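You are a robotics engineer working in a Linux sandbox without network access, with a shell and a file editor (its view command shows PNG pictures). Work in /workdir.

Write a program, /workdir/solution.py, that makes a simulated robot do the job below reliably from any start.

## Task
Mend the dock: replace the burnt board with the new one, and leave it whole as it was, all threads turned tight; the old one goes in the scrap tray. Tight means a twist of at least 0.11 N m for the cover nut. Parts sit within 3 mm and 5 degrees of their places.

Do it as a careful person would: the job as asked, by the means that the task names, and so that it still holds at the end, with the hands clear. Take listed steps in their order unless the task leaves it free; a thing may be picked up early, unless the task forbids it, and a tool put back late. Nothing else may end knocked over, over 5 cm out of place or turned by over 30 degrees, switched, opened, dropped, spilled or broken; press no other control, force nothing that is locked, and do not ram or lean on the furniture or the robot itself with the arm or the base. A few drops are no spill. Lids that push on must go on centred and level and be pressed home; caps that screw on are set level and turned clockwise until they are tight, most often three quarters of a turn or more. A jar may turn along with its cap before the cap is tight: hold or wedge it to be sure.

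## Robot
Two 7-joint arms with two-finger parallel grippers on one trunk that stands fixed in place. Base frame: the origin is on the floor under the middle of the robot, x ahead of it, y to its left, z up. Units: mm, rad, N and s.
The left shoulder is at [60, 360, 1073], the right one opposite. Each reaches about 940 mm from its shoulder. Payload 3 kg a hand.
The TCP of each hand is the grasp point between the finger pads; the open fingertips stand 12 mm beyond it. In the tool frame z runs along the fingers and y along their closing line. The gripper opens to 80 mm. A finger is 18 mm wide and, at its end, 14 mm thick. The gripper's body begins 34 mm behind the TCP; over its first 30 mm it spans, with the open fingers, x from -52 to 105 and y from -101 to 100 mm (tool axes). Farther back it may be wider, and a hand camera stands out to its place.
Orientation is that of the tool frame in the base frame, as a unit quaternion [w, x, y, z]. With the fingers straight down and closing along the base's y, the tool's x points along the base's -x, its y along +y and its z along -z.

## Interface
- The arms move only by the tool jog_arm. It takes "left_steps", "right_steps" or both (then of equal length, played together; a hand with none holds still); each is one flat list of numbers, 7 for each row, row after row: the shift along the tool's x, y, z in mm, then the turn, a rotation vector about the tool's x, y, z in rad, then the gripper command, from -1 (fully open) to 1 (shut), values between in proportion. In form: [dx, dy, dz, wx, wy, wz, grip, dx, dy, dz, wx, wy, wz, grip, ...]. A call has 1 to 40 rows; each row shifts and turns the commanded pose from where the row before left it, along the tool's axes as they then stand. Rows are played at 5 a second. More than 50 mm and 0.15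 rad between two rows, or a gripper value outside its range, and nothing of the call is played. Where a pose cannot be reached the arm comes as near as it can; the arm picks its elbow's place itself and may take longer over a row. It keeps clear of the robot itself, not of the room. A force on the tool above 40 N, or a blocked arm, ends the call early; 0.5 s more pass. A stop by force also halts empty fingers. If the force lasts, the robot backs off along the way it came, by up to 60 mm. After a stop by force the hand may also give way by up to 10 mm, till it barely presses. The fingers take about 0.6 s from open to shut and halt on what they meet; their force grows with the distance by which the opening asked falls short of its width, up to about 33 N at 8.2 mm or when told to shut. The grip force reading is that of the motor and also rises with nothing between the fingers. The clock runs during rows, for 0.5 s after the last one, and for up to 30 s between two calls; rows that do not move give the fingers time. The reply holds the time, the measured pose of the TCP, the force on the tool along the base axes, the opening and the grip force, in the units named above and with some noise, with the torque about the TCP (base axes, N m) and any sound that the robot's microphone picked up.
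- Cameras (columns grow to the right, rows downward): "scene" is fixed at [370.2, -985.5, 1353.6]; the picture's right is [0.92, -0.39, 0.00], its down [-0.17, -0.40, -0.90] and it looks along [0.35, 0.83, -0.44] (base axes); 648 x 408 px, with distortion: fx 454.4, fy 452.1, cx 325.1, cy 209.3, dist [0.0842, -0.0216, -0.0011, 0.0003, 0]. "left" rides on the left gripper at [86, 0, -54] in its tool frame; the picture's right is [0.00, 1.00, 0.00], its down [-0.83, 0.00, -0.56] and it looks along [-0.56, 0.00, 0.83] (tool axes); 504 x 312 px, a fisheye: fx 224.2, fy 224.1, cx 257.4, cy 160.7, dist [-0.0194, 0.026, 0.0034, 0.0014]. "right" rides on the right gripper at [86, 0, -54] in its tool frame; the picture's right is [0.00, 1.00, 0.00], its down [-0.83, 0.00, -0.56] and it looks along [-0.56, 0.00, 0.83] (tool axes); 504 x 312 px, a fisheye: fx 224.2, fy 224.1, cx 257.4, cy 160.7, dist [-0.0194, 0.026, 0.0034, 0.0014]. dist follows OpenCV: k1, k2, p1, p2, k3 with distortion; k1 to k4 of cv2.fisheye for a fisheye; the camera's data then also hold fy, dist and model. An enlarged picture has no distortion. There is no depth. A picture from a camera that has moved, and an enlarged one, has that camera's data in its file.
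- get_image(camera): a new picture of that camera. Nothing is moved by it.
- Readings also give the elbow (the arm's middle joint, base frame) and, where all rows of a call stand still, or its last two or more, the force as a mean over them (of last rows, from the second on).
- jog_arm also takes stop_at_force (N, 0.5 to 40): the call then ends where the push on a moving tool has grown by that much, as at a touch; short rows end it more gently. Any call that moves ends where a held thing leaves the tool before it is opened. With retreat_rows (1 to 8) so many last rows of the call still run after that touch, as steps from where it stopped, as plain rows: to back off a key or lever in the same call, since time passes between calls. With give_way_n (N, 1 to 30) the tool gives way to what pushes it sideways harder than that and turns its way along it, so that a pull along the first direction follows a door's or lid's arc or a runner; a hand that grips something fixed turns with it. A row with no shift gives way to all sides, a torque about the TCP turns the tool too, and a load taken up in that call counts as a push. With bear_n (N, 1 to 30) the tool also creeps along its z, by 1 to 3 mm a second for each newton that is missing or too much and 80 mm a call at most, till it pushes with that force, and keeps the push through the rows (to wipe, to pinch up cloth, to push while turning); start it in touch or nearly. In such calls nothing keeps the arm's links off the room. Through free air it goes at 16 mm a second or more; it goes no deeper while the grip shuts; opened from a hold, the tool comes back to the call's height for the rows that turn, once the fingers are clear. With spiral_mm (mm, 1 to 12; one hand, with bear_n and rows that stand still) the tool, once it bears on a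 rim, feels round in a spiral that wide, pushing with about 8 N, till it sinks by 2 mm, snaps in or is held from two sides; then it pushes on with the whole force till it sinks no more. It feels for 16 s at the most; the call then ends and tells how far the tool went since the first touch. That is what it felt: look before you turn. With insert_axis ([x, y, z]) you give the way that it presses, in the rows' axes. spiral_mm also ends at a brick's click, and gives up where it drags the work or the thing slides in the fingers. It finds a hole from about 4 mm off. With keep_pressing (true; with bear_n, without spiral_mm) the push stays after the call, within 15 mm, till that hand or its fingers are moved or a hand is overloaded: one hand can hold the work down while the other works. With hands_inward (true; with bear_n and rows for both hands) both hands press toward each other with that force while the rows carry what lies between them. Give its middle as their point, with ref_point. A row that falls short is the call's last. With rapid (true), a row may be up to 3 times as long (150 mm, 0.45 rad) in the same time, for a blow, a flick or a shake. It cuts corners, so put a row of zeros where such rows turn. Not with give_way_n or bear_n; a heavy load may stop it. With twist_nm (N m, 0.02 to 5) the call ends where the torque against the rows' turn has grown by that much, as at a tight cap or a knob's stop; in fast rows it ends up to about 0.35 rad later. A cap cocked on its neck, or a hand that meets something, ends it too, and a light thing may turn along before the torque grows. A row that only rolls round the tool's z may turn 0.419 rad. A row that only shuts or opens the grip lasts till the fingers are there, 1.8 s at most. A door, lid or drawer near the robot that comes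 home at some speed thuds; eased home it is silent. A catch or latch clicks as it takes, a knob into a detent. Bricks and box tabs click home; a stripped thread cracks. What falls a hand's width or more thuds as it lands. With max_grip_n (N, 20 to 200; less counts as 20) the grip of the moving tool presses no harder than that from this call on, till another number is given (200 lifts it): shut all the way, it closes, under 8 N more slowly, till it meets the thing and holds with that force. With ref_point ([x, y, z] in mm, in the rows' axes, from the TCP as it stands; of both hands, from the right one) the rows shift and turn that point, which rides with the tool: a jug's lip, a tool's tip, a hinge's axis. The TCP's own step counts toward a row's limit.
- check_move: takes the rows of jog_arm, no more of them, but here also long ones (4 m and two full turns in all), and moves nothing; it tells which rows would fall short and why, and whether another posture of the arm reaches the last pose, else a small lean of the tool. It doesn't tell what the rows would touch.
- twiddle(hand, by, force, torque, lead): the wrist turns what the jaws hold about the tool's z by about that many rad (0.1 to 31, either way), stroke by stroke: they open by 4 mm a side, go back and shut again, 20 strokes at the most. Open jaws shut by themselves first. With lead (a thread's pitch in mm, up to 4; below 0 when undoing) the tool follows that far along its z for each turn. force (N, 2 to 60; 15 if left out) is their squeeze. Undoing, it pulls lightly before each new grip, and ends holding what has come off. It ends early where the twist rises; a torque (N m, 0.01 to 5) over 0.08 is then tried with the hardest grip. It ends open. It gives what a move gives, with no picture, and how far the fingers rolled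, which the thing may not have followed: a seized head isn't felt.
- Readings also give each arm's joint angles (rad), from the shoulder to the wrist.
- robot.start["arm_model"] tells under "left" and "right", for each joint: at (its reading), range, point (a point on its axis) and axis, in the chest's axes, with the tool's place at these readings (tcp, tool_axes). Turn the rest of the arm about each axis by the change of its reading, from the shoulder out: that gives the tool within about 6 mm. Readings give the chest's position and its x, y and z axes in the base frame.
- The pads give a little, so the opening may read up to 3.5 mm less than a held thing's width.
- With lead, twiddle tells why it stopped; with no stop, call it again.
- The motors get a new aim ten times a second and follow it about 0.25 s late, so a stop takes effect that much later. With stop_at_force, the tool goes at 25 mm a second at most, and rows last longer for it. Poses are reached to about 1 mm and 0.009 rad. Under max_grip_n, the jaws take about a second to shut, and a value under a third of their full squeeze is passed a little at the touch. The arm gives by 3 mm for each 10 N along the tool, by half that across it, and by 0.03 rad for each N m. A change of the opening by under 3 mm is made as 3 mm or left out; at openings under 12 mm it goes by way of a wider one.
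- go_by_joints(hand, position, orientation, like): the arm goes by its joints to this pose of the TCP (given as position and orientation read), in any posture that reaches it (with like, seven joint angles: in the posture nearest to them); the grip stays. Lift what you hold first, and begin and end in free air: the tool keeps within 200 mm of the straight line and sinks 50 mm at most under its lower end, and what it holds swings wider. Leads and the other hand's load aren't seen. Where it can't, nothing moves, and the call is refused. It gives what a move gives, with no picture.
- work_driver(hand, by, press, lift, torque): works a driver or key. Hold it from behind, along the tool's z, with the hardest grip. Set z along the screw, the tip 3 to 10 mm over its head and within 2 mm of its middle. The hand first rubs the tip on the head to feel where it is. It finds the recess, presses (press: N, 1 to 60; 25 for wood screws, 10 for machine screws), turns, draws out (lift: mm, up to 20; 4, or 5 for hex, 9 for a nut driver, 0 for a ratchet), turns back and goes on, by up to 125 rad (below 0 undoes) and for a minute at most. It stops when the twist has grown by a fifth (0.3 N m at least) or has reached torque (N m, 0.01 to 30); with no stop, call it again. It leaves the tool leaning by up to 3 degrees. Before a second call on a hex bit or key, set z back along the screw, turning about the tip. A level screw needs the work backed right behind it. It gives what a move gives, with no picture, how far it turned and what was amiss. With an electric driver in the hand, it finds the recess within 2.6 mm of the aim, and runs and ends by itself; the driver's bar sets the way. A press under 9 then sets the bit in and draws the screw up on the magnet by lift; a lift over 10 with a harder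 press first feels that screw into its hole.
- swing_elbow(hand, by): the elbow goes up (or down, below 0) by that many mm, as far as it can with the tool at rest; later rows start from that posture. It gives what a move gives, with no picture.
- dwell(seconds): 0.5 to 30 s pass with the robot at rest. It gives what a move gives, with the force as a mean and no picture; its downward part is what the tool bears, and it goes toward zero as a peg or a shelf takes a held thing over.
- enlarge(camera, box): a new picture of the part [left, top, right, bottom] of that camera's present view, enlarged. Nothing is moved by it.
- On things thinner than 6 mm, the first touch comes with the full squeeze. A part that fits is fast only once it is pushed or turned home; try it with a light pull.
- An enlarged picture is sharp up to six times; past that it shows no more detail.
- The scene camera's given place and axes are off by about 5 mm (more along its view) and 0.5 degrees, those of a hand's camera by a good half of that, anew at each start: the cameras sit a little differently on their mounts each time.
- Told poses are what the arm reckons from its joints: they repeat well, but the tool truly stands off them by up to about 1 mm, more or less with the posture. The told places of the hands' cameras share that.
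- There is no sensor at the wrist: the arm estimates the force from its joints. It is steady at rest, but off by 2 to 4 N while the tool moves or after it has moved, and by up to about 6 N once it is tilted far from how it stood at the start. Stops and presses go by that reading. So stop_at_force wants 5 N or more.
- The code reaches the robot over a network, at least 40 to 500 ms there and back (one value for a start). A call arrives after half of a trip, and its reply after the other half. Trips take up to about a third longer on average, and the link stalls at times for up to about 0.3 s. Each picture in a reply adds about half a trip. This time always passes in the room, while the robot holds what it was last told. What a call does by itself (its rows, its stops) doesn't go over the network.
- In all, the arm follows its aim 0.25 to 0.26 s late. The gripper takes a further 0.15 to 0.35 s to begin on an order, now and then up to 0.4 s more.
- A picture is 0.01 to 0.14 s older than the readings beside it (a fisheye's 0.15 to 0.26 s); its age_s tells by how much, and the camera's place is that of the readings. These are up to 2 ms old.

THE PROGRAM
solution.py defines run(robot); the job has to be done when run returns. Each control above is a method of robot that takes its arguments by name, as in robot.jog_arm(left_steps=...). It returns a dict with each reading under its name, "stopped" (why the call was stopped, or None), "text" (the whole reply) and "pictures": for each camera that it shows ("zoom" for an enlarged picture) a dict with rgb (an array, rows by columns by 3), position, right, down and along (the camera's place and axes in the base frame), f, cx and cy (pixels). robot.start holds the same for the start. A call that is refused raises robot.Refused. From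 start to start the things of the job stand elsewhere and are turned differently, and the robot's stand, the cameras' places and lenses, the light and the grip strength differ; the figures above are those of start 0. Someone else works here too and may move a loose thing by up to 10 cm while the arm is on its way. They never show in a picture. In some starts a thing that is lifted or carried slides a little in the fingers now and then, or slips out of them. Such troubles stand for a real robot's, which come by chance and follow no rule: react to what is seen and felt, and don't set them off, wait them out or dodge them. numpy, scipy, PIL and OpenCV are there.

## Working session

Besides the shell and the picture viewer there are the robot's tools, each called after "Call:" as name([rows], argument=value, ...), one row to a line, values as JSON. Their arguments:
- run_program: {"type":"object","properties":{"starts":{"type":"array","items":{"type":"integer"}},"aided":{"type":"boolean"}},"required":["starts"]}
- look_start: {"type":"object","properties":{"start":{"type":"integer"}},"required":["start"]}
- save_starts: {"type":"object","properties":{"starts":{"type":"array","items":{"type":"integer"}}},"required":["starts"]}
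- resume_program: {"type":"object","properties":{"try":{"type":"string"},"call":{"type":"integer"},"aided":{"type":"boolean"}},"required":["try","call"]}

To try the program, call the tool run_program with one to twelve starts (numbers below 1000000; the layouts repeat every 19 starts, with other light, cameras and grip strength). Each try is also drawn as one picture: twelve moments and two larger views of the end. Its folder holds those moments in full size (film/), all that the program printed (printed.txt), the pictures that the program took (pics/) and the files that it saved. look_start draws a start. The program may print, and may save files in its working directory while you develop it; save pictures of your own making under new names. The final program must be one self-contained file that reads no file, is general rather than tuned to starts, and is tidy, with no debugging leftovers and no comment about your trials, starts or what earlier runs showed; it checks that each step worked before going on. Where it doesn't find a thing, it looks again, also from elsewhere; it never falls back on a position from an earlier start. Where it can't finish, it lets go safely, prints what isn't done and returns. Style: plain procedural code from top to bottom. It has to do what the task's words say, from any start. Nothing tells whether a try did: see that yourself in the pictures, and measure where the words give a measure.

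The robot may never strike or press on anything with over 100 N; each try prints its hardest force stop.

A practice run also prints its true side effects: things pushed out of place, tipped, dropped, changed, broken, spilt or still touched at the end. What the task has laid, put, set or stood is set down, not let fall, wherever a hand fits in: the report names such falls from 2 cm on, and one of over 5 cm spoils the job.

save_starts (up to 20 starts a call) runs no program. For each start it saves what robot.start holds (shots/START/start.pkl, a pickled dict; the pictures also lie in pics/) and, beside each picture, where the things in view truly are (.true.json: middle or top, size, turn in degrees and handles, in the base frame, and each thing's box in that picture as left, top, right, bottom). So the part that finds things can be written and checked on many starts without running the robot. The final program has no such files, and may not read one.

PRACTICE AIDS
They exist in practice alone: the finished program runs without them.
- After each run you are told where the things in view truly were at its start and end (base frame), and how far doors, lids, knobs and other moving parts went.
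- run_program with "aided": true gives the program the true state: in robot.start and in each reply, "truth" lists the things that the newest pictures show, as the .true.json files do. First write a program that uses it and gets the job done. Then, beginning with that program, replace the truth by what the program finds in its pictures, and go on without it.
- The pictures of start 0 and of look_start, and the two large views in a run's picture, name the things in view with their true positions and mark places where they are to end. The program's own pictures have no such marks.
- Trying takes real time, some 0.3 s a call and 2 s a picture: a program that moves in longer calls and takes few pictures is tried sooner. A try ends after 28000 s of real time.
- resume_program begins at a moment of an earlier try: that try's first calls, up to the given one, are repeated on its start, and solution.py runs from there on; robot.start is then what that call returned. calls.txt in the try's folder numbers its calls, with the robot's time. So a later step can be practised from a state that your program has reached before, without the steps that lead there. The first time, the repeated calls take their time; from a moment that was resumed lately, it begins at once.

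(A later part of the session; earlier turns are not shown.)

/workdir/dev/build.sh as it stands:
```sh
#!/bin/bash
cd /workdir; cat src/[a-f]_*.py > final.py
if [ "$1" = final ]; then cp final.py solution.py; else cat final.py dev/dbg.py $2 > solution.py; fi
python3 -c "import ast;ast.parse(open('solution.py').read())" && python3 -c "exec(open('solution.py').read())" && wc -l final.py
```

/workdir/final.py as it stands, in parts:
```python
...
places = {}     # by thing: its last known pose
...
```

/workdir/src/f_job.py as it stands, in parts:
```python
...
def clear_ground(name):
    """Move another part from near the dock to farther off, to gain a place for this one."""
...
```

```bash
cd /workdir; cat src/f_job.py
```

```text
# ---------------------------------------------------------------- planning grasps
# A way to take a part names the hand, the jaws' turn, width and opening, and the hand's pose on the part (grip).
# Where the square grasp is blocked or out of reach, the hand pitches, rolls, rises or slides along the part.

VARIANTS = sorted(((abs(pitch) / 4 + rise / 2 + 2 * abs(slide), abs(roll) / 3, pitch, roll, rise, slide)
                   for pitch in (0, -3, 3, -6, 6, -10, 10, -16, 16, -24, 24, -32, 32)
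                   for roll in (0, -3, 3, -6, 6, -10, 10) for rise in (0, 2, 4, 6) for slide in (0, -0.5, 0.5, -1, 1)),
                  key=lambda item: item[0] + item[1])
SHIFTS = [(0, 0), (-0.7, 0), (0.7, 0), (0, 0.6), (0, -0.6), (-1.4, 0), (1.4, 0), (-0.7, 0.6), (0.7, -0.6), (-0.7, -0.6),
          (0.7, 0.6), (0, 1.2), (0, -1.2)]
NEARLY_SQUARE, PAD_DEPTH, TIPPING_LEAN, TIPPING_ROOM = 2.6, 6.0, -33.0, (100.0, 20.0)


def square_ways(name):
    shape = shapes[name]
    return [dict(hand=hand, shape=shape, width=width, opening=opening, rank=rank, odd=0.0, ease=0.0,
                 turn=turn + more, grip=pose_at(shape["grip"], turn + more))
            for hand in hands for rank, (turn, width, opening) in enumerate(shape["jaws"])
            for more in np.arange(0, 360, 180 if shape["period"] else 22.5)]


def plan_grasp(name, way, *ignored):
    """The way with the nearest grasp that fits the part as it lies, or None."""
    hand, shape, place, points = way["hand"], shapes[name], resting_pose(name), known_points(name, *ignored)
    points = points[(np.linalg.norm(points - place[:3, 3], axis=1) < 170)]
    middle = pose_at(np.subtract(shape["grip"], [0, 0, PAD_DEPTH]), way["turn"])
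    outside = way["opening"] / 2 + FINGER_THICKNESS
    tips = [[i * FINGER_HALF_WIDTH, j * outside, -FINGERTIP] for i in (-1, 1) for j in (-1, 1)]
    if reach_left(hand, place) < -100 or roll_left(hand, place @ middle) < 6:
        return None
    for odd, rolled, pitch, roll, rise, slide in VARIANTS:
        pads = middle @ turned([0, pitch, 0], [slide * way["width"] / 4, 0, rise])
        local = pads @ turned([roll, 0, 0]) @ pose_at([0, 0, PAD_DEPTH])
        pose = place @ local
        if (tilt_of(pose) < 30 and carry_points(local, tips)[:, 2].min() > shape["floor"] + 0.5
                and carry_points(pose, tips)[:, 2].min() > corners_at(name, place)[:, 2].min() + 0.5
                and carry_points(pose, BODY_CORNERS)[:, 2].min() > mat_height() + 10
                and can_work(hand, pose, points, way["opening"])):
            ease = (min(reach_left(hand, pose), 20) + min(roll_left(hand, pose), 40) / 8
                    + 6 * (hand == state["working"]) - 4 * (odd + rolled + way["rank"]))
            return dict(way, pose=pose, grip=pads @ pose_at([0, 0, PAD_DEPTH]), odd=odd, ease=ease)
    return None


def ways_to_take(name, *ignored):
    """The ways in which the part can be taken where it lies, the easiest first."""
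    ways = [way for way in (plan_grasp(name, way, *ignored) for way in square_ways(name)) if way]
    return sorted(ways, key=lambda way: -way["ease"])


def serves_at(way, place, points, spare=0.0):
    return can_work(way["hand"], place @ way["grip"], points, way["opening"], spare)


def footprint(way):
    """Half the sides of the ground that the part and the open fingers need."""
    fingers = np.abs(way["grip"][:2, :2]) @ [FINGER_HALF_WIDTH, way["opening"] / 2 + FINGER_THICKNESS]
    return np.maximum(np.abs(way["shape"]["corners"][:, :2]).max(axis=0), fingers)


def first_spot(ground, name, way, yaws, also=lambda spot: True, room=(0, 0)):
    """Cost and pose of the handiest free place, with some room around it, on which this way can set the part."""
    points = known_points(name)
    for reach, spare, share in ((40, 7, 1.0), (7, 0, 0.3)):
        for cost, spot in free_spots(ground, footprint(way) + np.multiply(room, share), yaws):
            if (reach_left(way["hand"], spot @ way["grip"]) >= reach and serves_at(way, spot, points, spare)
                    and also(spot)):
                return cost, spot
    return np.inf, None


def choose_spot(name, ways, yaws=None, also=lambda spot: True, room=(0, 0)):
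    """One of the ways, and a free place on which it can set the part down, which is None if there is none.

    Room is kept for the large parts that are still in the dock.
    """
    ground = map_ground(state["working"])
    for large in ("cover", "shield"):
        if name.endswith("nut") and is_seated(large, 3.0) and "new board" not in seats:
            plain = next(way for way in square_ways(large) if way["hand"] == max(
                hands, key=lambda hand: min(20, reach_left(hand, raised(places["housing"], 40)))))
            _, spot = first_spot(ground, large, plain, [yaw_of(places[large])])
            if spot is not None:
                occupy(ground, carry_points(spot, corners_of([box(0, 0, *(2 * footprint(plain) + 10), 0, 1)])))
    found = {}
    for way in ways:
        if found.get(way["hand"], [np.inf])[0] == np.inf:
            cost, spot = first_spot(ground, name, way, all_yaws(name, way) if yaws is None else yaws, also, room)
            found[way["hand"]] = cost - 20 * way["ease"], way, spot
    return min(found.values(), key=lambda choice: choice[0])[1:]


def all_yaws(name, way):
    """Turns for a part that is set aside: as it was in the dock, or those that suit the hand."""
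    if name in ("cover", "shield") and is_upright(name):
        return yaw_of(places["housing"]) + np.array([0, 180, 90, -90])
    return np.array([0, -45, 45, -90, 90, 180]) * SIDES[way["hand"]] - way["turn"]


# ---------------------------------------------------------------- handling parts

def close_on(name, way, spare, measured=False):
    """Go down on the part, close the fingers and lift it a little.

    spare: where it goes after a setback; measured: whether its hold is going to be measured.
    """
    hand, grasp, own = way["hand"], way["pose"], hands[way["hand"]]
    set_jaws(hand, way["opening"])
    travel(hand, grasp @ pose_at([0, 0, 25]))
    above = own["aim"]
    go(hand, grasp @ pose_at([0, 0, 22]), step=4.0, guarded=True)
    go(hand, grasp @ pose_at([0, 0, 6]), step=4.0, guarded=True)
    if lower(hand, grasp) > 3.0:
        tips = [[x, side * (way["opening"] / 2 + y), -FINGERTIP]
                for x in (-8, 0, 8) for y in (5, 13) for side in (-1, 1)]
        ledges[name] = np.r_[ledges.get(name, np.zeros((0, 3))), carry_points(hand_pose(hand), tips)]
        go(hand, above)
        locate(hand, name)
        raise Setback(f"the fingers met something on their way down to the {name}")
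    own["bias"] = close_range_bias(hand, name) if measured else np.eye(4)
    set_jaws(hand, 0)
    if abs(jaw_width(hand) - way["width"]) > 3:
        set_jaws(hand, way["opening"])
        go(hand, above)
        lost.add(name)
        raise Setback(f"the fingers did not close on the {name}")
    unguided = [1, 0, 1, 0, 1, 0] if shapes[name]["period"] else [0, 0, 1, 0, 0, 0]
    hold = inverse(nudged(way["grip"], offset_between(grasp, hand_pose(hand))[None] * unguided)[0])
    own.update({"load": name, "hold": hold, "first hold": hold, "width": way["width"], "opening": way["opening"],
                "spare": spare})
    lift(hand, shapes[name].get("entry", 0) + 4)


def take(name, way, spare=None, measured=False):
    """Measure the part once more and take it."""
    before = places[name]
    now = locate(use(way["hand"]), name, yaw_of(way["pose"]))
    fresh = plan_grasp(name, way) if shapes[name] is way["shape"] and apart(now, before) < 10 else None
    if fresh is None or fresh["odd"] > way["odd"] + (1.6 if shapes[name]["period"] else 0.8):
        raise Setback(f"the {name} lies otherwise than planned for")
    close_on(name, fresh, levelled(places[name]) if spare is None else spare, measured)


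def set_down(hand, spot):
    """Carry the load to a level place, lower it till it rests and let go."""
    own = hands[hand]
    name, goal = own["load"], spot @ inverse(own["hold"])
    if not can_work(hand, goal, known_points(name), 0.0):
        goal = within_reach(hand, levelled(goal))
    travel(hand, goal)
    lower(hand, goal, beyond=14.0, slow=8.0)
    let_go(hand)
    places[name] = pose_at([*places[name][:2, 3], spot[2, 3]], yaw_of(places[name]))


def put_back(hand):
    """After a setback, lay whatever the hand still holds on its spare place; failing that, straight below the hand."""
    own = hands[hand]
    for attempt in range(3):
        try:
            if own["load"] and attempt < 2:
                set_down(hand, own["spare"])
            elif own["load"]:
                lost.add(own["load"])
                lower(hand, raised(own["aim"], mat_height() + 2 - own["aim"][2, 3]))
                let_go(hand)
        except Setback as setback:
            print(f"Setback: {setback}.")


def move(name, way, spot):
    take(name, way, spot)
    set_down(way["hand"], spot)
    locate(way["hand"], name)


def loose_parts(but, around):
    """The other parts that lie beside the dock, the nearest to a pose first."""
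    return sorted((name for name in places if name != but and "grip" in shapes[name] and is_aside(name)),
                  key=lambda name: apart(places[name], around))


def clear_ground(name):
    """Move another part from near the dock to farther off, to gain a place for this one."""
    dock = places["housing"]
    for other in loose_parts(name, dock):
        ways = ways_to_take(other) if apart(places[other], dock) < 200 and not is_in_tray(other) else []
        way, spot = choose_spot(other, ways, also=lambda spot: apart(spot, dock) > 240) if ways else (None, None)
        if spot is not None:
            move(other, way, spot)
            raise Setback(f"the {other} had to make way for the {name}")
    raise Stuck(f"there is no free place for the {name}")


def move_to_spot(name, ways, yaws=None, also=lambda spot: True, room=(0, 0)):
    way, spot = choose_spot(name, ways, yaws, also, room)
    if spot is None:
        clear_ground(name)
    move(name, way, spot)


def plan_nudge(hand, name):
    """The start and the end of the push with the shut fingers that gives the part the most room, or None."""
    own, points = carry_points(places[name], shapes[name]["points"]), known_points(name)
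    low, tips, pushes = own[:, 2].min(), own[:, 2].max() - 8, []
    walls = [solid["planes"] for solid in known_solids(name) if solid["corners"][:, 2].max() > low + 3]
    for yaw in yaw_of(places["housing"]) + np.arange(0, 360, 15):
        ahead = pose_at([*own[:, :2].mean(axis=0), tips + FINGERTIP], yaw)
        gaps = []
        for length in range(0, 61, 5):
            there = own + length * ahead[:3, 0]
            gaps.append(min((there @ planes[:, :3].T - planes[:, 3]).max(axis=1).min() for planes in walls))
            x, y, _ = carry_points(inverse(places["housing"]), there.mean(axis=0))
            if gaps[-1] < min(gaps[0], 2.0) - 1.0 or (low > mat_height() + 30 and (abs(x) > 62 or abs(y) > 42)):
                break
            if length >= 15:
                pushes.append((min(gaps[-1], 20) - length / 10, length, ahead))
    for _, length, ahead in sorted(pushes, key=lambda push: -push[0]):
        x, y, z = carry_points(inverse(ahead), own).T
        for side in (0, -3, 3, -6, 6, -9, 9, -16, 16):
            for turn in (0, 180, 90, -90):
                along, across = np.roll([FINGER_HALF_WIDTH, FINGER_THICKNESS], turn % 180 // 90)
                if not ((np.abs(y - side) < across - 3) & (z > 2 - FINGERTIP)).any():
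                    continue
                back = x[(np.abs(y - side) < across + 2) & (z > -2 - FINGERTIP)].min() - along
                way = [ahead @ pose_at([back + step, side, 0], turn) for step in np.linspace(-3, length, 8)]
                if all(can_work(hand, pose, points, 0.0, 6.0) for pose in way):
                    return way[0], way[-1]
    return None


def nudge(name):
    """Push a part that cannot be taken away from what it lies against."""
    ledges.pop(name, None)
    hand = use(best_hand(places[name]))
    push = plan_nudge(hand, name)
    if push is None:
        raise Stuck(f"no hand can take the {name} where it lies")
    set_jaws(hand, 0)
    travel(hand, raised(push[0], 20))
    if lower(hand, push[0]) < 3:
        go(hand, push[1], step=3.0, guarded=True)
    go(hand, raised(hands[hand]["aim"], 40), step=10.0)
    lost.add(name)
    raise Setback(f"the {name} had to be nudged free")


def make_room(name):
    """Move away a loose part that keeps the hand from this one; failing that, nudge this one."""
    loose = loose_parts(name, places[name])
    for count, other in enumerate(loose, 1):
        ways = ways_to_take(other) if ways_to_take(name, *loose[:count]) else []
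        if ways:
            move_to_spot(other, ways, also=lambda spot: apart(spot, places[name]) > 150)
            raise Setback(f"the {other} lay in the way of the {name}")
    nudge(name)


def way_to(name, wanted):
    """A wanted way to take the part; the part is moved to where there is one, if need be."""
    for _ in range(3):
        ways = ways_to_take(name) or make_room(name)
        for way in ways:
            if wanted(way):
                use(way["hand"])
                return way
        ends, points = [way for way in square_ways(name) if wanted(way)], known_points(name)
        if not ends:
            raise Stuck(f"no hand reaches the place for the {name}")
        move_to_spot(name, ways, also=lambda spot: any(
            reach_left(end["hand"], spot) > 20 and serves_at(end, spot, points) for end in ends))
    raise Stuck(f"the {name} could not be brought within reach")


def turn_over(name):
    """Tip a fallen part onto its next side: take it with the hand leaning one way, set it down leaning the other."""
    hand, shape, points = "left", shapes[name], known_points(name)
    point, lean = shape["tipping"]
    grip = turned([0, TIPPING_LEAN, 0], point)

    def has_room(place, spare=6.0):
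        ends = place @ grip, raised(place @ turned([0, lean, 0], point), 5)
        return reach_left(hand, place) > 45 + 2 * spare and all(can_work(hand, end, points, 60, spare) for end in ends)

    move_to_spot(name, [way_to(name, lambda way: way["hand"] == hand)], [90.0], has_room, TIPPING_ROOM)
    if shapes[name] is not shape:
        return
    place = pose_at(places[name][:3, 3], 90 + wrap(yaw_of(places[name]) - 90, shape["period"] or 0.01))
    if abs(wrap(yaw_of(place) - 90)) > 20 or not has_room(place, 0.0):
        raise Setback(f"the {name} did not stay where it was to be turned over")
    _, width, opening = shape["jaws"][0]
    close_on(name, dict(hand=hand, pose=place @ grip, grip=grip, width=width, opening=opening), place)
    way = poses_between(hand, hands[hand]["aim"], place @ turned([0, lean, 0], point), 100.0)
    low = np.r_[corners_at(name, hands[hand]["hold"]), BODY_CORNERS, [[9, 0, -12], [-9, 0, -12]]]
    way = [raised(pose, place[2, 3] + 5 - carry_points(pose, low)[:, 2].min()) for pose in way]
    go(hand, *way)
    lower(hand, raised(way[-1], -5), beyond=5.0, slow=8.0)
    let_go(hand)
    go(hand, raised(hands[hand]["aim"], 50), raised(place, 130))
    places[name] = place
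    lost.add(name)


def spot_in_tray(name, way):
    """Where this way can lay the part in the tray, best with the hand's bulky side over the dock; or None."""
    tray, points, corners = places["tray"], known_points(name), shapes[name]["corners"]
    x, y, _ = tray[:3, 3] - places["housing"][:3, 3]
    offsets, spots = np.arange(-20, 21, 4), []
    for swing in (0, -10, 10, -20, 20, -40, 40):
        for point in carry_points(tray, [[i, j, TRAY_FLOOR[2]] for i in offsets for j in offsets]):
            spot = pose_at(point, np.degrees(np.arctan2(y, x)) + swing - way["turn"])
            room = (TRAY_FLOOR[:2] - np.abs(carry_points(inverse(tray) @ spot, corners)[:, :2])).min()
            if room >= 4:
                reach = reach_left(way["hand"], spot @ way["grip"])
                spots.append((min(room, 14) + min(reach, 20) - abs(swing) / 5, spot))
    roomy = dict(way, opening=way["opening"] + 4)
    return next((spot for _, spot in sorted(spots, key=lambda spot: -spot[0]) if serves_at(roomy, spot, points)), None)


def lay_in_tray(name, way):
    """Lay the load in the tray, after making sure that the tray has not moved."""
    hand, tray = way["hand"], levelled(places["tray"])
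    spot = spot_in_tray(name, dict(way, grip=inverse(hands[hand]["hold"])))
    if spot is not None:
        travel(hand, raised(spot @ inverse(hands[hand]["hold"]), 30))
        seen, score = fit_from([look_past_load(hand)], TRAY, tray, [3, 3, 0.05, 0.02, 0.02, 2])
        if score > SURE and apart(seen, tray) < 4:
            return set_down(hand, spot)
    lost.add("tray")
    raise Setback("the tray was not where it had been seen")


def push_home(hand, name, seat):
    """Lower the load into its seat. Where it lands on something, try a little aside, away from an end that rose."""
    own, entry = hands[hand], shapes[name]["entry"]
    shifts = [np.array(shift) for shift in SHIFTS]
    while shifts:
        shift = shifts.pop(0)
        goal = seat @ pose_at([*shift, 0]) @ inverse(own["hold"])
        align(hand, raised(goal, entry + 2.5))
        if lower(hand, goal, beyond=2.0, slow=entry + 3) < 1.5:
            return
        lift(hand, goal[2, 3] + entry + 7 - own["aim"][2, 3])
        before = own["hold"]
        measure_hold(hand)
        about_x, about_y = offset_between(before, own["hold"])[3:5]
        if np.hypot(about_x, about_y) > 1.5:
            shifts = [other for other in shifts if (other - shift) @ unit(np.array([about_y, -about_x])) > 0.3]
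    raise Setback(f"the {name} did not go into its place")


def fit_in_dock(hand, name):
    """Carry the load over the housing, make sure of both, and put the one into the other."""
    own, entry, seat = hands[hand], shapes[name]["entry"], seat_of(name)
    goal = seat @ inverse(own["hold"])
    if name == "cover":
        travel(hand, within_reach(hand, raised(goal, entry + 6) @ pose_at([18, 0, 0])))
    else:
        travel(hand, raised(goal, RIM_HEIGHT + 6 - seats[name][2, 3]))
    measure_hold(hand)
    if not is_still_there(hand, HOUSING, places["housing"], corners_at("housing")):
        raise Setback("the dock was not where it had been seen")
    goal = seat @ inverse(own["hold"])
    go(hand, raised(goal, max(own["aim"][2, 3] - goal[2, 3], entry + 6)), step=5.0)
    if name != "cover":
        if lower(hand, raised(goal, entry + 7)) > 2:
            lift(hand, 10)
            raise Setback(f"the {name} met something on its way in")
        measure_hold(hand)
    push_home(hand, name, seat)
    let_go(hand)


def grip_nut_on_stud(hand, name):
    set_jaws(hand, shapes[name]["jaws"][0][2])
    grasp = pose_at(places[name][:3, 3] + shapes[name]["grip"], yaw_of(hands[hand]["aim"]))
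    align(hand, raised(grasp, 13))
    if lower(hand, grasp) > 2.5:
        go(hand, raised(grasp, 30))
        raise Setback("the fingers met something on their way down to the nut")


def twiddle(hand, by, **options):
    reply = call("twiddle", hand=hand, by=by, force=30, lead=THREAD_PITCH * np.sign(by), **options)
    hands[hand].update(aim=hand_pose(hand), grip=1 - jaw_width(hand) / 40)
    return reply["stopped"] or ""


def leave_stud(hand):
    """Rise, and roll the wrist back from the end of its range, up to which the strokes of a twiddle run."""
    roll = np.degrees(state["readings"][hand + "_joint angles"][6]) + 45
    turn = SIDES[hand] * np.radians(np.clip(roll - np.clip(roll, -120, 120), -48, 48)) / 6
    rows = [[0, 0, -4, 0, 0, 0]] + [[0, 0, -4, 0, 0, turn]] * 6 + [[0] * 6] * 3
    call("jog_arm", **{hand + "_steps": [float(value) for row in rows for value in row + [hands[hand]["grip"]]]})
    hands[hand]["aim"] = hand_pose(hand)


# ---------------------------------------------------------------- the steps of the job
# Each step makes one attempt and gives whether a last look showed it done.

TIGHT = 0.25        # N m asked of the wrist, well over the 0.11 that counts as tight


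def is_on_stud(name):
    return is_upright(name) and apart(places[name], seat_of(name)) < 4 and places[name][2, 3] > mat_height() + 30


def is_in_tray(name):
    x, y, z = carry_points(inverse(places["tray"]), corners_at(name)).T
    return np.abs(x).max() < TRAY_FLOOR[0] + 4 and np.abs(y).max() < TRAY_FLOOR[1] + 4 and z.min() < TRAY_FLOOR[2] + 5


def lies_free(name):
    """Whether the part lies beside the dock and reaches over no other thing."""
    outlines = {thing: cv2.convexHull(np.float32(corners_at(thing)[:, :2])) for thing in places}
    return is_aside(name) and all(cv2.intersectConvexConvex(outlines[name], outline)[0] < 1
                                  for thing, outline in outlines.items() if thing != name)


def set_aside(name):
    if not lies_free(name):
        locate_dock()
        ways = ways_to_take(name) or make_room(name)
        move_to_spot(name, [way for way in ways if way["odd"] <= NEARLY_SQUARE] or ways)
    return lies_free(name)


def unscrew(name):
    if not is_on_stud(name):
        return set_aside(name)
    hand = use(best_hand(seat_of(name)))
    way, spot = choose_spot(name, [way for way in square_ways(name) if way["hand"] == hand][:1])
    if spot is None:
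        raise Stuck(f"there is no free place for the {name}")
    locate_dock()
    locate(use(hand), name)
    if not is_on_stud(name):
        return False
    grip_nut_on_stud(hand, name)
    own = hands[hand]
    for _ in range(5):
        twiddle(hand, -31)
        if jaw_width(hand) < way["width"] + 2.5:
            break
    else:
        leave_stud(hand)
        raise Setback(f"the {name} did not come off")
    own.update(load=name, grip=1.0, hold=inverse(way["grip"]), width=way["width"], opening=way["opening"], spare=spot)
    leave_stud(hand)
    set_down(hand, spot)
    locate(hand, name)
    return lies_free(name)


def scrap(name):
    if "new board" not in seats:
        hand = locate_dock()
        turn = yaw_of(inverse(places["housing"]) @ locate(hand, name))
        seats["new board"] = seats[name] = seats[name] @ pose_at([0, 0, 0], 180 * round(turn / 180))
        search(hand, "tray", places["tray"][:3, 3])
    if not is_in_tray(name):
        way = way_to(name, lambda way: spot_in_tray(name, way) is not None)
        take(name, way, None if is_aside(name) else choose_spot(name, [way])[1])
        lay_in_tray(name, way)
        locate(way["hand"], name, yaw_of(hands[way["hand"]]["aim"]))
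    if not is_in_tray(name):
        lost.add("tray")
    return is_in_tray(name)


def check_scrap(name):
    hand = use(best_hand(places["tray"]))
    search(hand, "tray", places["tray"][:3, 3])
    locate(hand, name)
    return scrap(name)


def way_to_seat(name):
    """A nearly square way to take the part, with which the hand can also put it into its seat."""
    seat, points = seat_of(name), known_points(name)
    enough = min(20, max(reach_left(hand, seat) for hand in hands))
    return way_to(name, lambda way: way["odd"] <= (NEARLY_SQUARE if shapes[name]["period"] else 0)
                  and reach_left(way["hand"], seat) >= enough
                  and (not shapes[name]["period"] or serves_at(way, seat, points)))


def fit(name):
    slack = 1.3 if name == "cover" else 1.0
    if not is_upright(name):
        turn_over(name)
    elif not is_aside(name) and not is_seated(name, slack):
        set_aside(name)
    elif is_aside(name):
        locate_dock()
        way = way_to_seat(name)
        spare = choose_spot(name, [way])[1] if tilt_of(places[name]) > 6 else None
        locate(way["hand"], "housing", yaw_of(seat_of(name) @ way["grip"]))
        take(name, way, spare, measured=True)
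        fit_in_dock(way["hand"], name)
        if name != "cover":
            locate(way["hand"], "housing")
        locate(way["hand"], name)
    return is_seated(name, slack)


def put_nut_on_stud(name):
    """Set the nut on the tip of its stud. Gives the hand, which still holds it."""
    way = way_to_seat(name)
    hand, seat = way["hand"], seat_of(name)
    corners = carry_points(seat, corners_of(NUT))
    views = look_closely(hand, "housing", corners, two_sides(hand, seat), 32.0)
    stud, score = fit_from(views, STUD, seat, [2, 2, 0.5, 0.02, 0.02, 0.01])
    stud = stud if score >= SURE else seat
    take(name, way, measured=True)
    yaw = yaw_of(hands[hand]["aim"])
    tip = STUD_TOP - COVER_TOP
    travel(hand, within_reach(hand, pose_at(stud[:3, 3], yaw) @ pose_at([8, 0, tip + 6 + shapes[name]["grip"][2]])))
    measure_hold(hand)
    if not (is_still_there(hand, STUD, stud, corners)
            or is_still_there(hand, COVER, places["cover"], corners_at("cover"))):
        raise Setback(f"the stud for the {name} was not where it had been seen")
    yaw = yaw_of(hands[hand]["aim"] @ hands[hand]["hold"])
    push_home(hand, name, pose_at(stud[:3, 3] + [0, 0, tip - shapes[name]["entry"]], yaw))
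    places[name], hands[hand]["load"] = hand_pose(hand) @ hands[hand]["hold"], None
    return hand


def turn_tight(hand, name):
    """Turn the nut until it takes the twist while the fingertips are clear of the cover. Gives whether it did."""
    touch = seat_of(name)[2, 3] + FINGERTIP
    for _ in range(6):
        reason = twiddle(hand, 31, torque=TIGHT)
        slip = re.search(r"slip, at about ([\d.]+) N m", reason)
        twist = TIGHT if "rose to the torque" in reason else float(slip[1]) if slip else 0.0
        pose = levelled(hands[hand]["aim"])
        if twist >= 0.7 * TIGHT and pose[2, 3] > touch + 1.0:
            return True
        go(hand, raised(pose, max(0.0, touch + 4.5 - pose[2, 3])), step=2.0)
    return False


def screw_on(name):
    if not is_upright(name):
        turn_over(name)
        return False
    if not is_aside(name) and not is_on_stud(name):
        set_aside(name)
        return False
    locate_dock()
    if is_on_stud(name):
        hand = use(best_hand(seat_of(name)))
        locate(hand, name)
        if not is_on_stud(name):
            return False
        grip_nut_on_stud(hand, name)
    else:
        hand = put_nut_on_stud(name)
    tight = turn_tight(hand, name)
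    set_jaws(hand, shapes[name]["jaws"][0][2])
    leave_stud(hand)
    places[name] = seat_of(name)
    locate_dock()
    locate(use(hand), name)
    if is_on_stud(name) and places[name][2, 3] > seat_of(name)[2, 3] + 1.5:
        unscrew(name)
    return tight and is_on_stud(name)


def attempts(step, name):
    """Run a step until it reports that it is done. Before a repeat, find what has gone astray and measure the dock."""
    for repeat in range(12):
        try:
            for thing in sorted(lost):
                search(use(best_hand(places[thing])), thing, places[thing][:3, 3])
            if repeat:
                locate_dock()
            if step(name):
                return
        except Setback as setback:
            print(f"Setback: {setback}.")
            put_back(state["working"])
    raise Stuck(f"the {name} could not be handled")


def prepare(robot):
    state.update({"robot": robot, "readings": dict(robot.start), "working": "left", "right end": -np.inf})
    for memory in (places, seats, lost, ledges):
        memory.clear()
    shapes.update({name: ways[0] for name, ways in SHAPES.items()})
    chest = pose_at(robot.start["chest position"])
    chest[:3, :3] = np.transpose(robot.start["chest axes"])
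    for hand in SIDES:
        picture = robot.start["pictures"][hand]
        hands[hand] = dict(aim=hand_pose(hand), grip=-1.0, load=None, calibrated=False, mount=np.eye(4),
                           posture=list(robot.start[hand + "_joint angles"]),
                           shoulder=carry_points(chest, robot.start["arm_model"][hand]["point"][0]),
                           camera=inverse(hand_pose(hand)) @ told_pose(picture), lens=lens_of(picture),
                           size=picture["rgb"].shape[1::-1], cast=colour_cast(np.asarray(picture["rgb"])))


def survey():
    """Find the dock, calibrate the hand that works at it, and find the tray and the new board."""
    park("right")
    find_dock("left")
    state["right end"] = places["housing"][1, 3] - 220
    feel_height()
    dock = places["housing"][:3, 3]
    search(state["working"], "tray", dock + [0, -80, 0])
    state["right end"] = min(places["tray"][1, 3] - 84, dock[1] - 170)
    search(use("left"), "new board", dock + [0, 140, 0])


def run(robot):
    prepare(robot)
    steps = [("unscrew the left nut", unscrew, "left nut"), ("unscrew the right nut", unscrew, "right nut"),
             ("lift off the cover", set_aside, "cover"), ("lift off the shield", set_aside, "shield"),
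             ("scrap the burnt board", scrap, "burnt board"), ("fit the new board", fit, "new board"),
             ("put back the shield", fit, "shield"), ("put back the cover", fit, "cover"),
             ("tighten the left nut", screw_on, "left nut"), ("tighten the right nut", screw_on, "right nut"),
             ("check the scrap tray", check_scrap, "burnt board")]
    try:
        survey()
        while steps:
            attempts(*steps[0][1:])
            steps.pop(0)
        print("The dock is mended.")
    except (Stuck, Setback, robot.Refused) as trouble:
        print(f"Stopped: {trouble}. Not done: {'; '.join(step[0] for step in steps)}.")
        put_back(state["working"])
    park(state["working"])
```

```bash
cd /workdir; cat > dev/inj3.py <<'EOF'


# ---- development: force clear_ground once for the shield, and once for the cover's relay
_mts=move_to_spot;_forced=set()
def move_to_spot(name,ways,*a,**k):
    key=(name,"new board" in seats)
    if key in (("shield",False),("cover",True)) and key not in _forced:
        _forced.add(key)
        print("forcing clear_ground",key,{n:np.round(places[n][:3,3]).tolist() for n in places})
        try:
            clear_ground(name)
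        except Stuck as s:
            print("forced clear_ground stuck:",s)
    return _mts(name,ways,*a,**k)
EOF
dev/build.sh dbg dev/inj3.py
```

```text
1943 final.py
```

Call:
run_program(starts=[15,34,24,95], aided=true)

```text
start 15: the program ran to its end; ended at 2021 s after 545 calls; force stops 0; side effects: none; picture: runs/050_start15/film.png
truly, at the start (base frame, mm): dock housing middle [778.0, -34.0, 881.0], turned -92.0 degrees; new board middle [702.0, 139.0, 866.0], turned 100.0 degrees; dock cover middle [778.0, -34.0, 904.0], turned -92.0 degrees; cover nut middle [779.0, 22.0, 902.0], turned -92.0 degrees; cover nut middle [776.0, -90.0, 902.0], turned -92.0 degrees; scrap tray top [750.0, -223.0, 862.0], turned -91.0 degrees; foam pad middle [755.0, 105.0, 862.0], turned -91.0 degrees; scrap tray middle [750.0, -223.0, 870.0], turned -91.0 degrees; dock leaflet middle [717.0, -526.0, 983.0], turned -89.0 degrees; repair mat middle [752.0, -55.0, 854.0], turned -91.0 degrees; printed spacer block middle [920.0, 200.0, 857.0], turned -85.0 degrees; needle file middle [881.0, -41.0, 855.0], turned -90.0 degrees; cover glass middle [920.0, 360.0, 851.0], turned -94.0 degrees
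truly, at the end (base frame, mm): dock housing middle [776.0, -32.0, 881.0], turned -91.0 degrees; dock cover middle [776.0, -32.0, 904.0], turned -91.0 degrees; cover nut middle [777.0, 24.0, 902.0], turned -58.0 degrees; cover nut middle [775.0, -88.0, 902.0], turned 47.0 degrees; burnt board middle [753.0, -226.0, 870.0], turned 82.0 degrees; scrap tray top [750.0, -223.0, 862.0], turned -91.0 degrees; dock leaflet middle [717.0, -526.0, 983.0], turned -89.0 degrees
truly, parts that move: tilde key switch slides from 0 (shut) to 0 (open) mm: -0 at the start, -0 to -0 on the way, -0 at the end; quote key switch slides from 0 (shut) to 0 (open) mm: -0 at the start, -0 to -0 on the way, -0 at the end; escape key switch slides from 0 (shut) to 0 (open) mm: -0 at the start, -0 to -0 on the way, -0 at the end; tab key switch slides from 0 (shut) to 0 (open) mm: -0 at the start, -0 to -0 on the way, -0 at the end; function key switch slides from 0 (shut) to 0 (open) mm: -0 at the start, -0 to -0 on the way, -0 at the end; shift key switch slides from 0 (shut) to 0 (open) mm: -0 at the start, -0 to -0 on the way, -0 at the end; one key switch slides from 0 (shut) to 0 (open) mm: -0 at the start, -0 to -0 on the way, -0 at the end; menu key switch slides from 0 (shut) to 0 (open) mm: -0 at the start, -0 to -0 on the way, -0 at the end
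forcing clear_ground ('shield', False) {'housing': [777.0, -32.0, 858.0], 'cover': [777.0, 269.0, 850.0], 'shield': [777.0, -32.0, 863.0], 'burnt board': [777.0, -32.0, 868.0], 'left nut': [688.0, -34.0, 858.0], 'right nut': [688.0, 26.0, 858.0], 'tray': [749.0, -221.0, 860.0], 'new board': [703.0, 139.0, 858.0]}
Setback: the left nut had to make way for the shield.
forcing clear_ground ('cover', True) {'housing': [777.0, -32.0, 858.0], 'cover': [777.0, 269.0, 850.0], 'shield': [777.0, -32.0, 863.0], 'burnt board': [754.0, -226.0, 863.0], 'left nut': [620.0, 153.0, 850.0], 'right nut': [688.0, 26.0, 858.0], 'tray': [750.0, -223.0, 858.0], 'new board': [777.0, -33.0, 868.0]}
Setback: the right nut had to make way for the cover.
Setback: the left nut lies otherwise than planned for.
The dock is mended.
real 2064

start 34: the program ran to its end; ended at 1797 s after 519 calls; force stops 0; side effects: none; picture: runs/050_start34/film.png
truly, at the start (base frame, mm): dock housing middle [778.0, -33.0, 881.0], turned -92.0 degrees; new board middle [702.0, 139.0, 866.0], turned 100.0 degrees; dock cover middle [778.0, -33.0, 904.0], turned -92.0 degrees; cover nut middle [779.0, 23.0, 902.0], turned -92.0 degrees; cover nut middle [776.0, -89.0, 902.0], turned -92.0 degrees; scrap tray top [750.0, -223.0, 862.0], turned -91.0 degrees; foam pad middle [755.0, 105.0, 862.0], turned -91.0 degrees; scrap tray middle [750.0, -223.0, 870.0], turned -91.0 degrees; dock leaflet middle [717.0, -525.0, 983.0], turned -89.0 degrees; repair mat middle [752.0, -55.0, 854.0], turned -91.0 degrees; printed spacer block middle [920.0, 200.0, 857.0], turned -85.0 degrees
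truly, at the end (base frame, mm): dock housing middle [775.0, -32.0, 881.0], turned -89.0 degrees; new board middle [775.0, -32.0, 876.0], turned -89.0 degrees; dock cover middle [775.0, -32.0, 904.0], turned -88.0 degrees; cover nut middle [774.0, 24.0, 902.0], turned -47.0 degrees; cover nut middle [776.0, -88.0, 902.0], turned 47.0 degrees; burnt board middle [753.0, -226.0, 870.0], turned 82.0 degrees; scrap tray top [750.0, -223.0, 862.0], turned -91.0 degrees; dock leaflet middle [717.0, -525.0, 983.0], turned -89.0 degrees
truly, parts that move: tilde key switch slides from 0 (shut) to 0 (open) mm: -0 at the start, -0 to -0 on the way, -0 at the end; quote key switch slides from 0 (shut) to 0 (open) mm: -0 at the start, -0 to -0 on the way, -0 at the end; escape key switch slides from 0 (shut) to 0 (open) mm: -0 at the start, -0 to -0 on the way, -0 at the end; tab key switch slides from 0 (shut) to 0 (open) mm: -0 at the start, -0 to -0 on the way, -0 at the end; function key switch slides from 0 (shut) to 0 (open) mm: -0 at the start, -0 to -0 on the way, -0 at the end; shift key switch slides from 0 (shut) to 0 (open) mm: -0 at the start, -0 to -0 on the way, -0 at the end; one key switch slides from 0 (shut) to 0 (open) mm: -0 at the start, -0 to -0 on the way, -0 at the end; a key switch slides from 0 (shut) to 0 (open) mm: -0 at the start, -0 to -0 on the way, -0 at the end
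forcing clear_ground ('shield', False) {'housing': [776.0, -33.0, 859.0], 'cover': [776.0, 267.0, 850.0], 'shield': [776.0, -33.0, 864.0], 'burnt board': [776.0, -33.0, 869.0], 'left nut': [688.0, -34.0, 859.0], 'right nut': [688.0, 27.0, 858.0], 'tray': [749.0, -221.0, 860.0], 'new board': [703.0, 139.0, 859.0]}
Setback: the left nut had to make way for the shield.
forcing clear_ground ('cover', True) {'housing': [776.0, -33.0, 859.0], 'cover': [776.0, 267.0, 850.0], 'shield': [776.0, -33.0, 864.0], 'burnt board': [754.0, -226.0, 863.0], 'left nut': [620.0, 154.0, 851.0], 'right nut': [688.0, 27.0, 858.0], 'tray': [750.0, -223.0, 858.0], 'new board': [776.0, -33.0, 869.0]}
Setback: the right nut had to make way for the cover.
The dock is mended.
real 1924

start 24: the program ran to its end; ended at 1524 s after 399 calls; force stops 0; side effects: none; picture: runs/050_start24/film.png
truly, at the start (base frame, mm): dock housing middle [612.0, 59.0, 881.0], turned -96.0 degrees; new board middle [630.0, 251.0, 872.0], turned -40.0 degrees; dock cover middle [612.0, 59.0, 904.0], turned -96.0 degrees; cover nut middle [618.0, 115.0, 902.0], turned -96.0 degrees; cover nut middle [607.0, 4.0, 902.0], turned -96.0 degrees; scrap tray top [594.0, -91.0, 862.0], turned 90.0 degrees; scrap tray middle [594.0, -91.0, 870.0], turned 90.0 degrees; repair mat middle [614.0, 41.0, 854.0], turned -91.0 degrees; front panel middle [880.0, -83.0, 856.0], turned -86.0 degrees; foam pad middle [616.0, 201.0, 862.0], turned -91.0 degrees; needle file middle [781.0, 9.0, 855.0], turned -90.0 degrees; dock leaflet middle [616.0, -490.0, 983.0], turned -91.0 degrees; keyboard circuit board middle [846.0, 23.0, 857.0], turned -88.0 degrees; antistatic zip bag middle [919.0,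 -84.0, 857.0], turned -86.0 degrees; soldering mat middle [916.0, -83.0, 853.0], turned -90.0 degrees; printed spacer block middle [820.0, 250.0, 857.0], turned -85.0 degrees
truly, at the end (base frame, mm): dock housing middle [611.0, 61.0, 881.0], turned -95.0 degrees; dock cover middle [611.0, 61.0, 904.0], turned -95.0 degrees; cover nut middle [616.0, 117.0, 902.0], turned -157.0 degrees; cover nut middle [606.0, 5.0, 902.0], turned 25.0 degrees; burnt board middle [599.0, -95.0, 870.0], turned -97.0 degrees; scrap tray top [594.0, -90.0, 862.0], turned 90.0 degrees; dock leaflet middle [616.0, -490.0, 983.0], turned -91.0 degrees
truly, parts that move: escape key switch slides from 0 (shut) to 0 (open) mm: -0 at the start, -0 to -0 on the way, -0 at the end; tilde key switch slides from 0 (shut) to 0 (open) mm: -0 at the start, -0 to -0 on the way, -0 at the end; tab key switch slides from 0 (shut) to 0 (open) mm: -0 at the start, -0 to -0 on the way, -0 at the end; quote key switch slides from 0 (shut) to 0 (open) mm: -0 at the start, -0 to -0 on the way, -0 at the end; menu key switch slides from 0 (shut) to 0 (open) mm: -0 at the start, -0 to -0 on the way, -0 at the end; one key switch slides from 0 (shut) to 0 (open) mm: -0 at the start, -0 to -0 on the way, -0 at the end
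forcing clear_ground ('shield', False) {'housing': [614.0, 60.0, 858.0], 'cover': [663.0, 371.0, 850.0], 'shield': [614.0, 60.0, 863.0], 'burnt board': [614.0, 60.0, 868.0], 'left nut': [571.0, 204.0, 858.0], 'right nut': [740.0, 125.0, 850.0], 'tray': [593.0, -90.0, 860.0], 'new board': [632.0, 249.0, 864.0]}
Setback: the right nut had to make way for the shield.
Setback: the left nut lies otherwise than planned for.
The dock is mended.
real 1736

start 95: the program ran to its end; ended at 1402 s after 389 calls; force stops 0; side effects: none; picture: runs/050_start95/film.png
truly, at the start (base frame, mm): dock housing middle [756.0, 119.0, 881.0], turned -96.0 degrees; new board middle [849.0, 306.0, 866.0], turned 170.0 degrees; dock cover middle [756.0, 119.0, 904.0], turned -96.0 degrees; cover nut middle [762.0, 175.0, 902.0], turned -96.0 degrees; cover nut middle [749.0, 64.0, 902.0], turned -96.0 degrees; scrap tray top [764.0, -65.0, 862.0], turned -91.0 degrees; scrap tray middle [764.0, -65.0, 870.0], turned -91.0 degrees; foam pad middle [767.0, 263.0, 862.0], turned -91.0 degrees; dock leaflet middle [783.0, -472.0, 983.0], turned -88.0 degrees
truly, at the end (base frame, mm): dock housing middle [755.0, 118.0, 881.0], turned -96.0 degrees; new board middle [754.0, 118.0, 876.0], turned -96.0 degrees; shield can middle [755.0, 118.0, 876.0], turned -96.0 degrees; dock cover middle [755.0, 119.0, 904.0], turned -96.0 degrees; cover nut middle [761.0, 174.0, 902.0], turned -138.0 degrees; cover nut middle [748.0, 63.0, 902.0], turned -143.0 degrees; burnt board middle [767.0, -76.0, 870.0], turned 93.0 degrees; scrap tray top [764.0, -65.0, 862.0], turned -91.0 degrees; dock leaflet middle [783.0, -472.0, 983.0], turned -88.0 degrees
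truly, parts that move: escape key switch slides from 0 (shut) to 0 (open) mm: -0 at the start, -0 to -0 on the way, -0 at the end; tilde key switch slides from 0 (shut) to 0 (open) mm: -0 at the start, -0 to -0 on the way, -0 at the end; rewind key switch slides from 0 (shut) to 0 (open) mm: -0 at the start, -0 to -0 on the way, -0 at the end; tab key switch slides from 0 (shut) to 0 (open) mm: -0 at the start, -0 to -0 on the way, -0 at the end; quote key switch slides from 0 (shut) to 0 (open) mm: -0 at the start, -0 to -0 on the way, -0 at the end; menu key switch slides from 0 (shut) to 0 (open) mm: -0 at the start, -0 to -0 on the way, -0 at the end; one key switch slides from 0 (shut) to 0 (open) mm: -0 at the start, -0 to -0 on the way, -0 at the end; up key switch slides from 0 (shut) to 0 (open) mm: -0 at the start, -0 to -0 on the way, -0 at the end
forcing clear_ground ('shield', False) {'housing': [755.0, 119.0, 859.0], 'cover': [754.0, 430.0, 850.0], 'shield': [755.0, 119.0, 863.0], 'burnt board': [755.0, 119.0, 869.0], 'left nut': [708.0, 226.0, 859.0], 'right nut': [726.0, 293.0, 859.0], 'tray': [762.0, -64.0, 860.0], 'new board': [851.0, 306.0, 859.0]}
Setback: the left nut had to make way for the shield.
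The dock is mended.
real 1590
```

```bash
cd /workdir; dev/build.sh final; cp -r src dev/src_v10_run050; awk 'length>120' solution.py | wc -l; python3 -m pyflakes solution.py 2>&1 | head; cat src/a_head.py src/b_models.py
```

```text
1943 final.py
0
python3.13: No module named pyflakes
"""Mend the dock: open it, scrap the burnt board, fit the new one, close it and tighten the nuts.

Parts are found by fitting simple solid models to the pictures of the hand cameras.
Lengths are in mm and angles in degrees; a pose is a 4 x 4 matrix in the base frame.
"""
import re

import cv2
import numpy as np
from scipy.optimize import least_squares
from scipy.spatial.transform import Rotation


# ---------------------------------------------------------------- geometry

def unit(vectors):
    return vectors / (np.linalg.norm(vectors, axis=-1, keepdims=True) + 1e-9)


def pose_at(position, yaw=0.0):
    pose = np.eye(4)
    pose[:3, :3] = Rotation.from_euler("z", yaw, degrees=True).as_matrix()
    pose[:3, 3] = position
    return pose


def turned(rotation_vector, position=(0, 0, 0)):
    pose = pose_at(position)
    pose[:3, :3] = Rotation.from_rotvec(rotation_vector, degrees=True).as_matrix()
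    return pose


def carry_points(pose, points):
    return np.asarray(points, float) @ pose[:3, :3].T + pose[:3, 3]


def raised(pose, height):
    return pose_at([0, 0, height]) @ pose


def wrap(angle, period=360.0):
    return (angle + period / 2) % period - period / 2


def yaw_of(pose):
    return np.degrees(np.arctan2(-pose[0, 1], pose[1, 1]))


def tilt_of(pose):
    return np.degrees(np.arccos(min(1.0, abs(pose[2, 2]))))


def levelled(pose):
    return pose_at(pose[:3, 3], yaw_of(pose))


def apart(pose, other):
    return np.linalg.norm(pose[:2, 3] - other[:2, 3])


inverse = np.linalg.inv


# ---------------------------------------------------------------- part models
# A model is a list of convex solids in the part's own frame, z = 0 at its foot.
# A solid with a colour is looked for in the pictures; its weight tells how much it counts.

def prism(outline, low, high, colour, weight):
    """A solid: its corners, its faces as planes, and points on its edges with the two faces that meet there."""
    count = len(outline)
    corners = np.array([[*point, z] for z in (low, high) for point in outline], float)
    normals = unit(np.cross(np.roll(corners[:count], -1, 0) - corners[:count], [0, 0, 1]))
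    planes = np.r_[np.c_[normals, (normals * corners[:count]).sum(axis=1)], [[0, 0, 1, high + 0.03], [0, 0, -1, -low]]]
    pairs = [(k, (k + 1) % count) for k in range(count)]
    edges = [(a, b, a, count + 1) for a, b in pairs] + [(count + a, count + b, a, count) for a, b in pairs]
    edges += [(b, count + b, a, b) for a, b in pairs if high - low > 2]
    rows = []
    for start, end, *faces in edges:
        way = corners[end] - corners[start]
        steps = max(1, int(np.linalg.norm(way) / 2.5))
        rows += [[*(corners[start] + way * (k + 0.5) / steps), *unit(way), *faces] for k in range(steps)]
    rows = np.array(rows)
    return dict(corners=corners, planes=planes, points=rows[:, :3], tangents=rows[:, 3:6],
                faces=rows[:, 6:].astype(int), colour=colour, weight=weight)


def box(x, y, length, width, low, high, colour=None, weight=0.0):
    corners = np.array([[1, 1], [-1, 1], [-1, -1], [1, -1]]) * [length / 2, width / 2] + [x, y]
    return prism(corners, low, high, colour, weight)


def disc(x, y, diameter, low, high, colour=None, weight=0.0):
    """A round solid; oval if two diameters are given."""
    count = int(np.clip(np.max(diameter) * 2, 6, 24))
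    angles = np.arange(count) * 2 * np.pi / count
    outline = np.c_[np.cos(angles), np.sin(angles)] * diameter / 2 / np.cos(np.pi / count)
    return prism(outline + [x, y], low, high, colour, weight)


def moved(model, pose):
    return [dict(solid, corners=carry_points(pose, solid["corners"]), points=carry_points(pose, solid["points"]),
                 tangents=solid["tangents"] @ pose[:3, :3].T,
                 planes=(solid["planes"] * [1, 1, 1, -1]) @ inverse(pose) * [1, 1, 1, -1]) for solid in model]


def corners_of(model):
    return np.concatenate([solid["corners"] for solid in model])


def board_model(transformer, capacitors, marks):
    return ([box(0, 0, 60, 42, 0, 1.6, "pcb", 2),
             box(-3, 0, 19.8, 19.8, 1.6, 15.4, transformer, 2),
             box(-3, 0, 20.3, 6.7, 1.6, 15.8, "no " + transformer, 0.5),
             box(-23, -6, 8.8, 18, 1.6, 8.2, "white", 1.5)]
            + [disc(19, y, 7.6, 1.6, 11.8) for y in (-12, -2)]
            + [disc(19, y, 7.6, 11.9, 11.9, capacitors, 0.4) for y in (-12, -2)]
            + [disc(x, 16, 4, 1.6, 1.6, "no pcb", 0.1) for x in (-25, 25)] + marks)


def can_model(length, width, height):
    return [box(0, 0, length, width, 0, height - 0.1), box(0, 0, length, width, height, height, "grey", 1)]


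STUD_X, HOLE_PITCH, THREAD_PITCH, MAT_THICKNESS, PAD_THICKNESS = 56.0, 7.92, 0.8, 8.0, 8.0
RIM_HEIGHT, COVER_TOP, STUD_TOP = 35.0, 39.0, 47.0

NUT = [disc(0, 0, 18, 2.5, 11, "black", 1), disc(0, 0, 13, 0, 2.5), disc(0, 0, 5.6, 11, 11, "dark", 0.1)]
FALLEN_NUT = [NUT[0], disc(0, 0, 13, 0, 2.5, "black", 0.3), NUT[2], disc(0, 0, 5.6, -0.05, -0.05, "dark", 0.1)]
STUD = [disc(0, 0, 5, 0, 7.2, "light", 1), disc(0, 0, 3.1, 7.2, 8, "light", 0.2)]
COVER = ([box(0, 0, 140, 100, 0, 4, "cover", 3)]
         + [box(0, y, 55, 12, 4, 22) for y in (-20.5, 20.5)]
         + [box(x, 0, 3.2, 8.2, 4, 4.5, "gold", 0.25) for x in (-12, -4, 4, 12)])
SCORCH = [disc(8, -5.3, (40, 29.4), 1.6, 1.65, "brown"), disc(9.5, -5, (35, 25), 1.6, 1.7, "black")]
HOLES = np.array([[HOLE_PITCH * i, HOLE_PITCH * j, 27.05] for j in range(-2, 3) for i in range(-3, 4)])
SHIELD = can_model(69.2, 51.4, 27) + [disc(x, y, 1.9, z, z, "dark", 0.04) for x, y, z in HOLES]
WALLS = [(0, 48.5, 134, 3), (0, -48.5, 134, 3), (68.5, 0, 3, 94), (-68.5, 0, 3, 94)]
POSTS = [disc(x, 0, size, 0, top) for x in (-STUD_X, STUD_X) for size, top in ((12, RIM_HEIGHT), (5, STUD_TOP))]
PINS = [disc(x, y, 3, 0, 17) for x in (-25, 25) for y in (-16, 16)]
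HOUSING_WALLS = [box(*wall, 0, RIM_HEIGHT - 0.1) for wall in WALLS] + POSTS
HOUSING = HOUSING_WALLS + [box(*wall, RIM_HEIGHT, RIM_HEIGHT, "light", 0.5) for wall in WALLS]
TRAY = [box(0, 0, 115.5, 100, 21, 23.5, "red", 1), box(0, 0, 110, 95, 0, 21, "red", 0.5)]
TRAY_WALLS = [box(*wall, 0, 24) for wall in ((0, 47.5, 115, 5), (0, -47.5, 115, 5), (55, 0, 5, 100), (-55, 0, 5, 100))]
TRAY_FLOOR = np.array([52.0, 45.0, 4.0])


def shape(model, period, slant, rough=None, solid=None, floor=0.0, doubt=0.0, **handling):
    """One way in which a thing can lie.

    model: what is fitted; rough: what is searched for from afar; solid: what the hand keeps clear of;
    period: the turn after which it looks the same, 0 if round; slant: how far from level it is looked for;
    floor: the height that the fingertips stay above; doubt: what is taken off its score against the other ways.
    Handling: grip, the grasp point; jaws, for each way to close on it the turn, the width and the opening;
    entry, its way down into its seat; tipping, the grasp point and the hand's last lean for turning it over.
    """
    solid = solid or model[:4]
    return dict(handling, model=model, period=period, slant=slant, rough=rough or model, floor=floor, doubt=doubt,
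                corners=corners_of(solid), points=np.concatenate([part["points"] for part in solid]), solid=solid)


def board_shapes(transformer, capacitors, marks):
    model = board_model(transformer, capacitors, marks)
    underside = [box(0, 0, 42, 60, 14, 15.6, "pcb", 1), box(0, 0, 20, 20, 0, 14),
                 box(0, 0, 16, 16, 15.7, 15.7, "pcb", 2)]
    return [shape(model, 360, 5.0, solid=model[:6], floor=1.6, grip=[-3, 0, 16.5], jaws=[(0, 19.5, 31)], entry=7.0),
            shape(underside, 180, 5.0, doubt=0.25, grip=[0, 0, 19], jaws=[(0, 59.5, 72), (90, 41.5, 52)],
                  tipping=([-12, 0, 18], 80))]


def fallen_shield(length, width, height, jaws, tipping):
    return shape(can_model(length, width, height), 180, 2.0, doubt=0.25, grip=[0, 0, height - 1],
                 jaws=jaws, tipping=([0, 0, height - 4], tipping))


NUT_JAWS = [(0, 16.6, 30), (0, 16.6, 23)]
NUT_SHAPES = [shape(NUT, 0, 0.1, solid=NUT[:2], grip=[0, 0, 13.5], jaws=NUT_JAWS, entry=3.0),
              shape(moved(FALLEN_NUT, turned([0, 180, 0], [0, 0, 11])), 0, 0.1, doubt=0.02,
                    grip=[0, 0, 13], jaws=NUT_JAWS, tipping=([0, 0, 15.7], 50)),
              shape(moved(FALLEN_NUT, turned([0, -90, 0], [6.75, 0, 9])), 360, 0.5, doubt=0.02,
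                    grip=[0, 0, 14], jaws=[(0, 17, 30), (90, 10.5, 24)], tipping=([-4, 0, 15.7], 50)),
              shape(moved(FALLEN_NUT, turned([0, -45, 0], [4.8, 0, 4.6])), 360, 0.5, doubt=0.03,
                    grip=[0, 0, 14], jaws=NUT_JAWS, tipping=([-4, 0, 15.7], 12))]

# By thing: how it lies the right way up, then how else it may lie after a fall.
SHAPES = {
    "housing": [shape(HOUSING, 180, 0.2, [box(0, 0, 140, 100, 0, RIM_HEIGHT, "grey", 1)], HOUSING_WALLS + PINS)],
    "tray": [shape(TRAY, 180, 0.5, TRAY[:1], TRAY_WALLS)],
    "cover": [shape(COVER, 180, 2.0, solid=COVER[:3], floor=4.0, grip=[0, 0, 19], jaws=[(0, 52.7, 70)], entry=12.0)],
    "shield": [shape(SHIELD, 180, 2.0, SHIELD[:2], SHIELD[:1], grip=[0, 0, 24.5], entry=6.5,
                     jaws=[(0, 51.3, 58), (0, 51.3, 54.5), (90, 69, 78)]),
               fallen_shield(51.4, 69.2, 27, [(0, 69, 79), (90, 51.3, 58)], 56),
               fallen_shield(27, 69.2, 51.4, [(0, 69, 79), (90, 26.8, 36)], 50),
               fallen_shield(27, 51.4, 69.2, [(0, 51.3, 64), (90, 26.8, 36)], 50)],
    "burnt board": board_shapes("brown", "black", SCORCH),
    "new board": board_shapes("yellow", "blue", []),
    "left nut": NUT_SHAPES,
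    "right nut": NUT_SHAPES,
}
```

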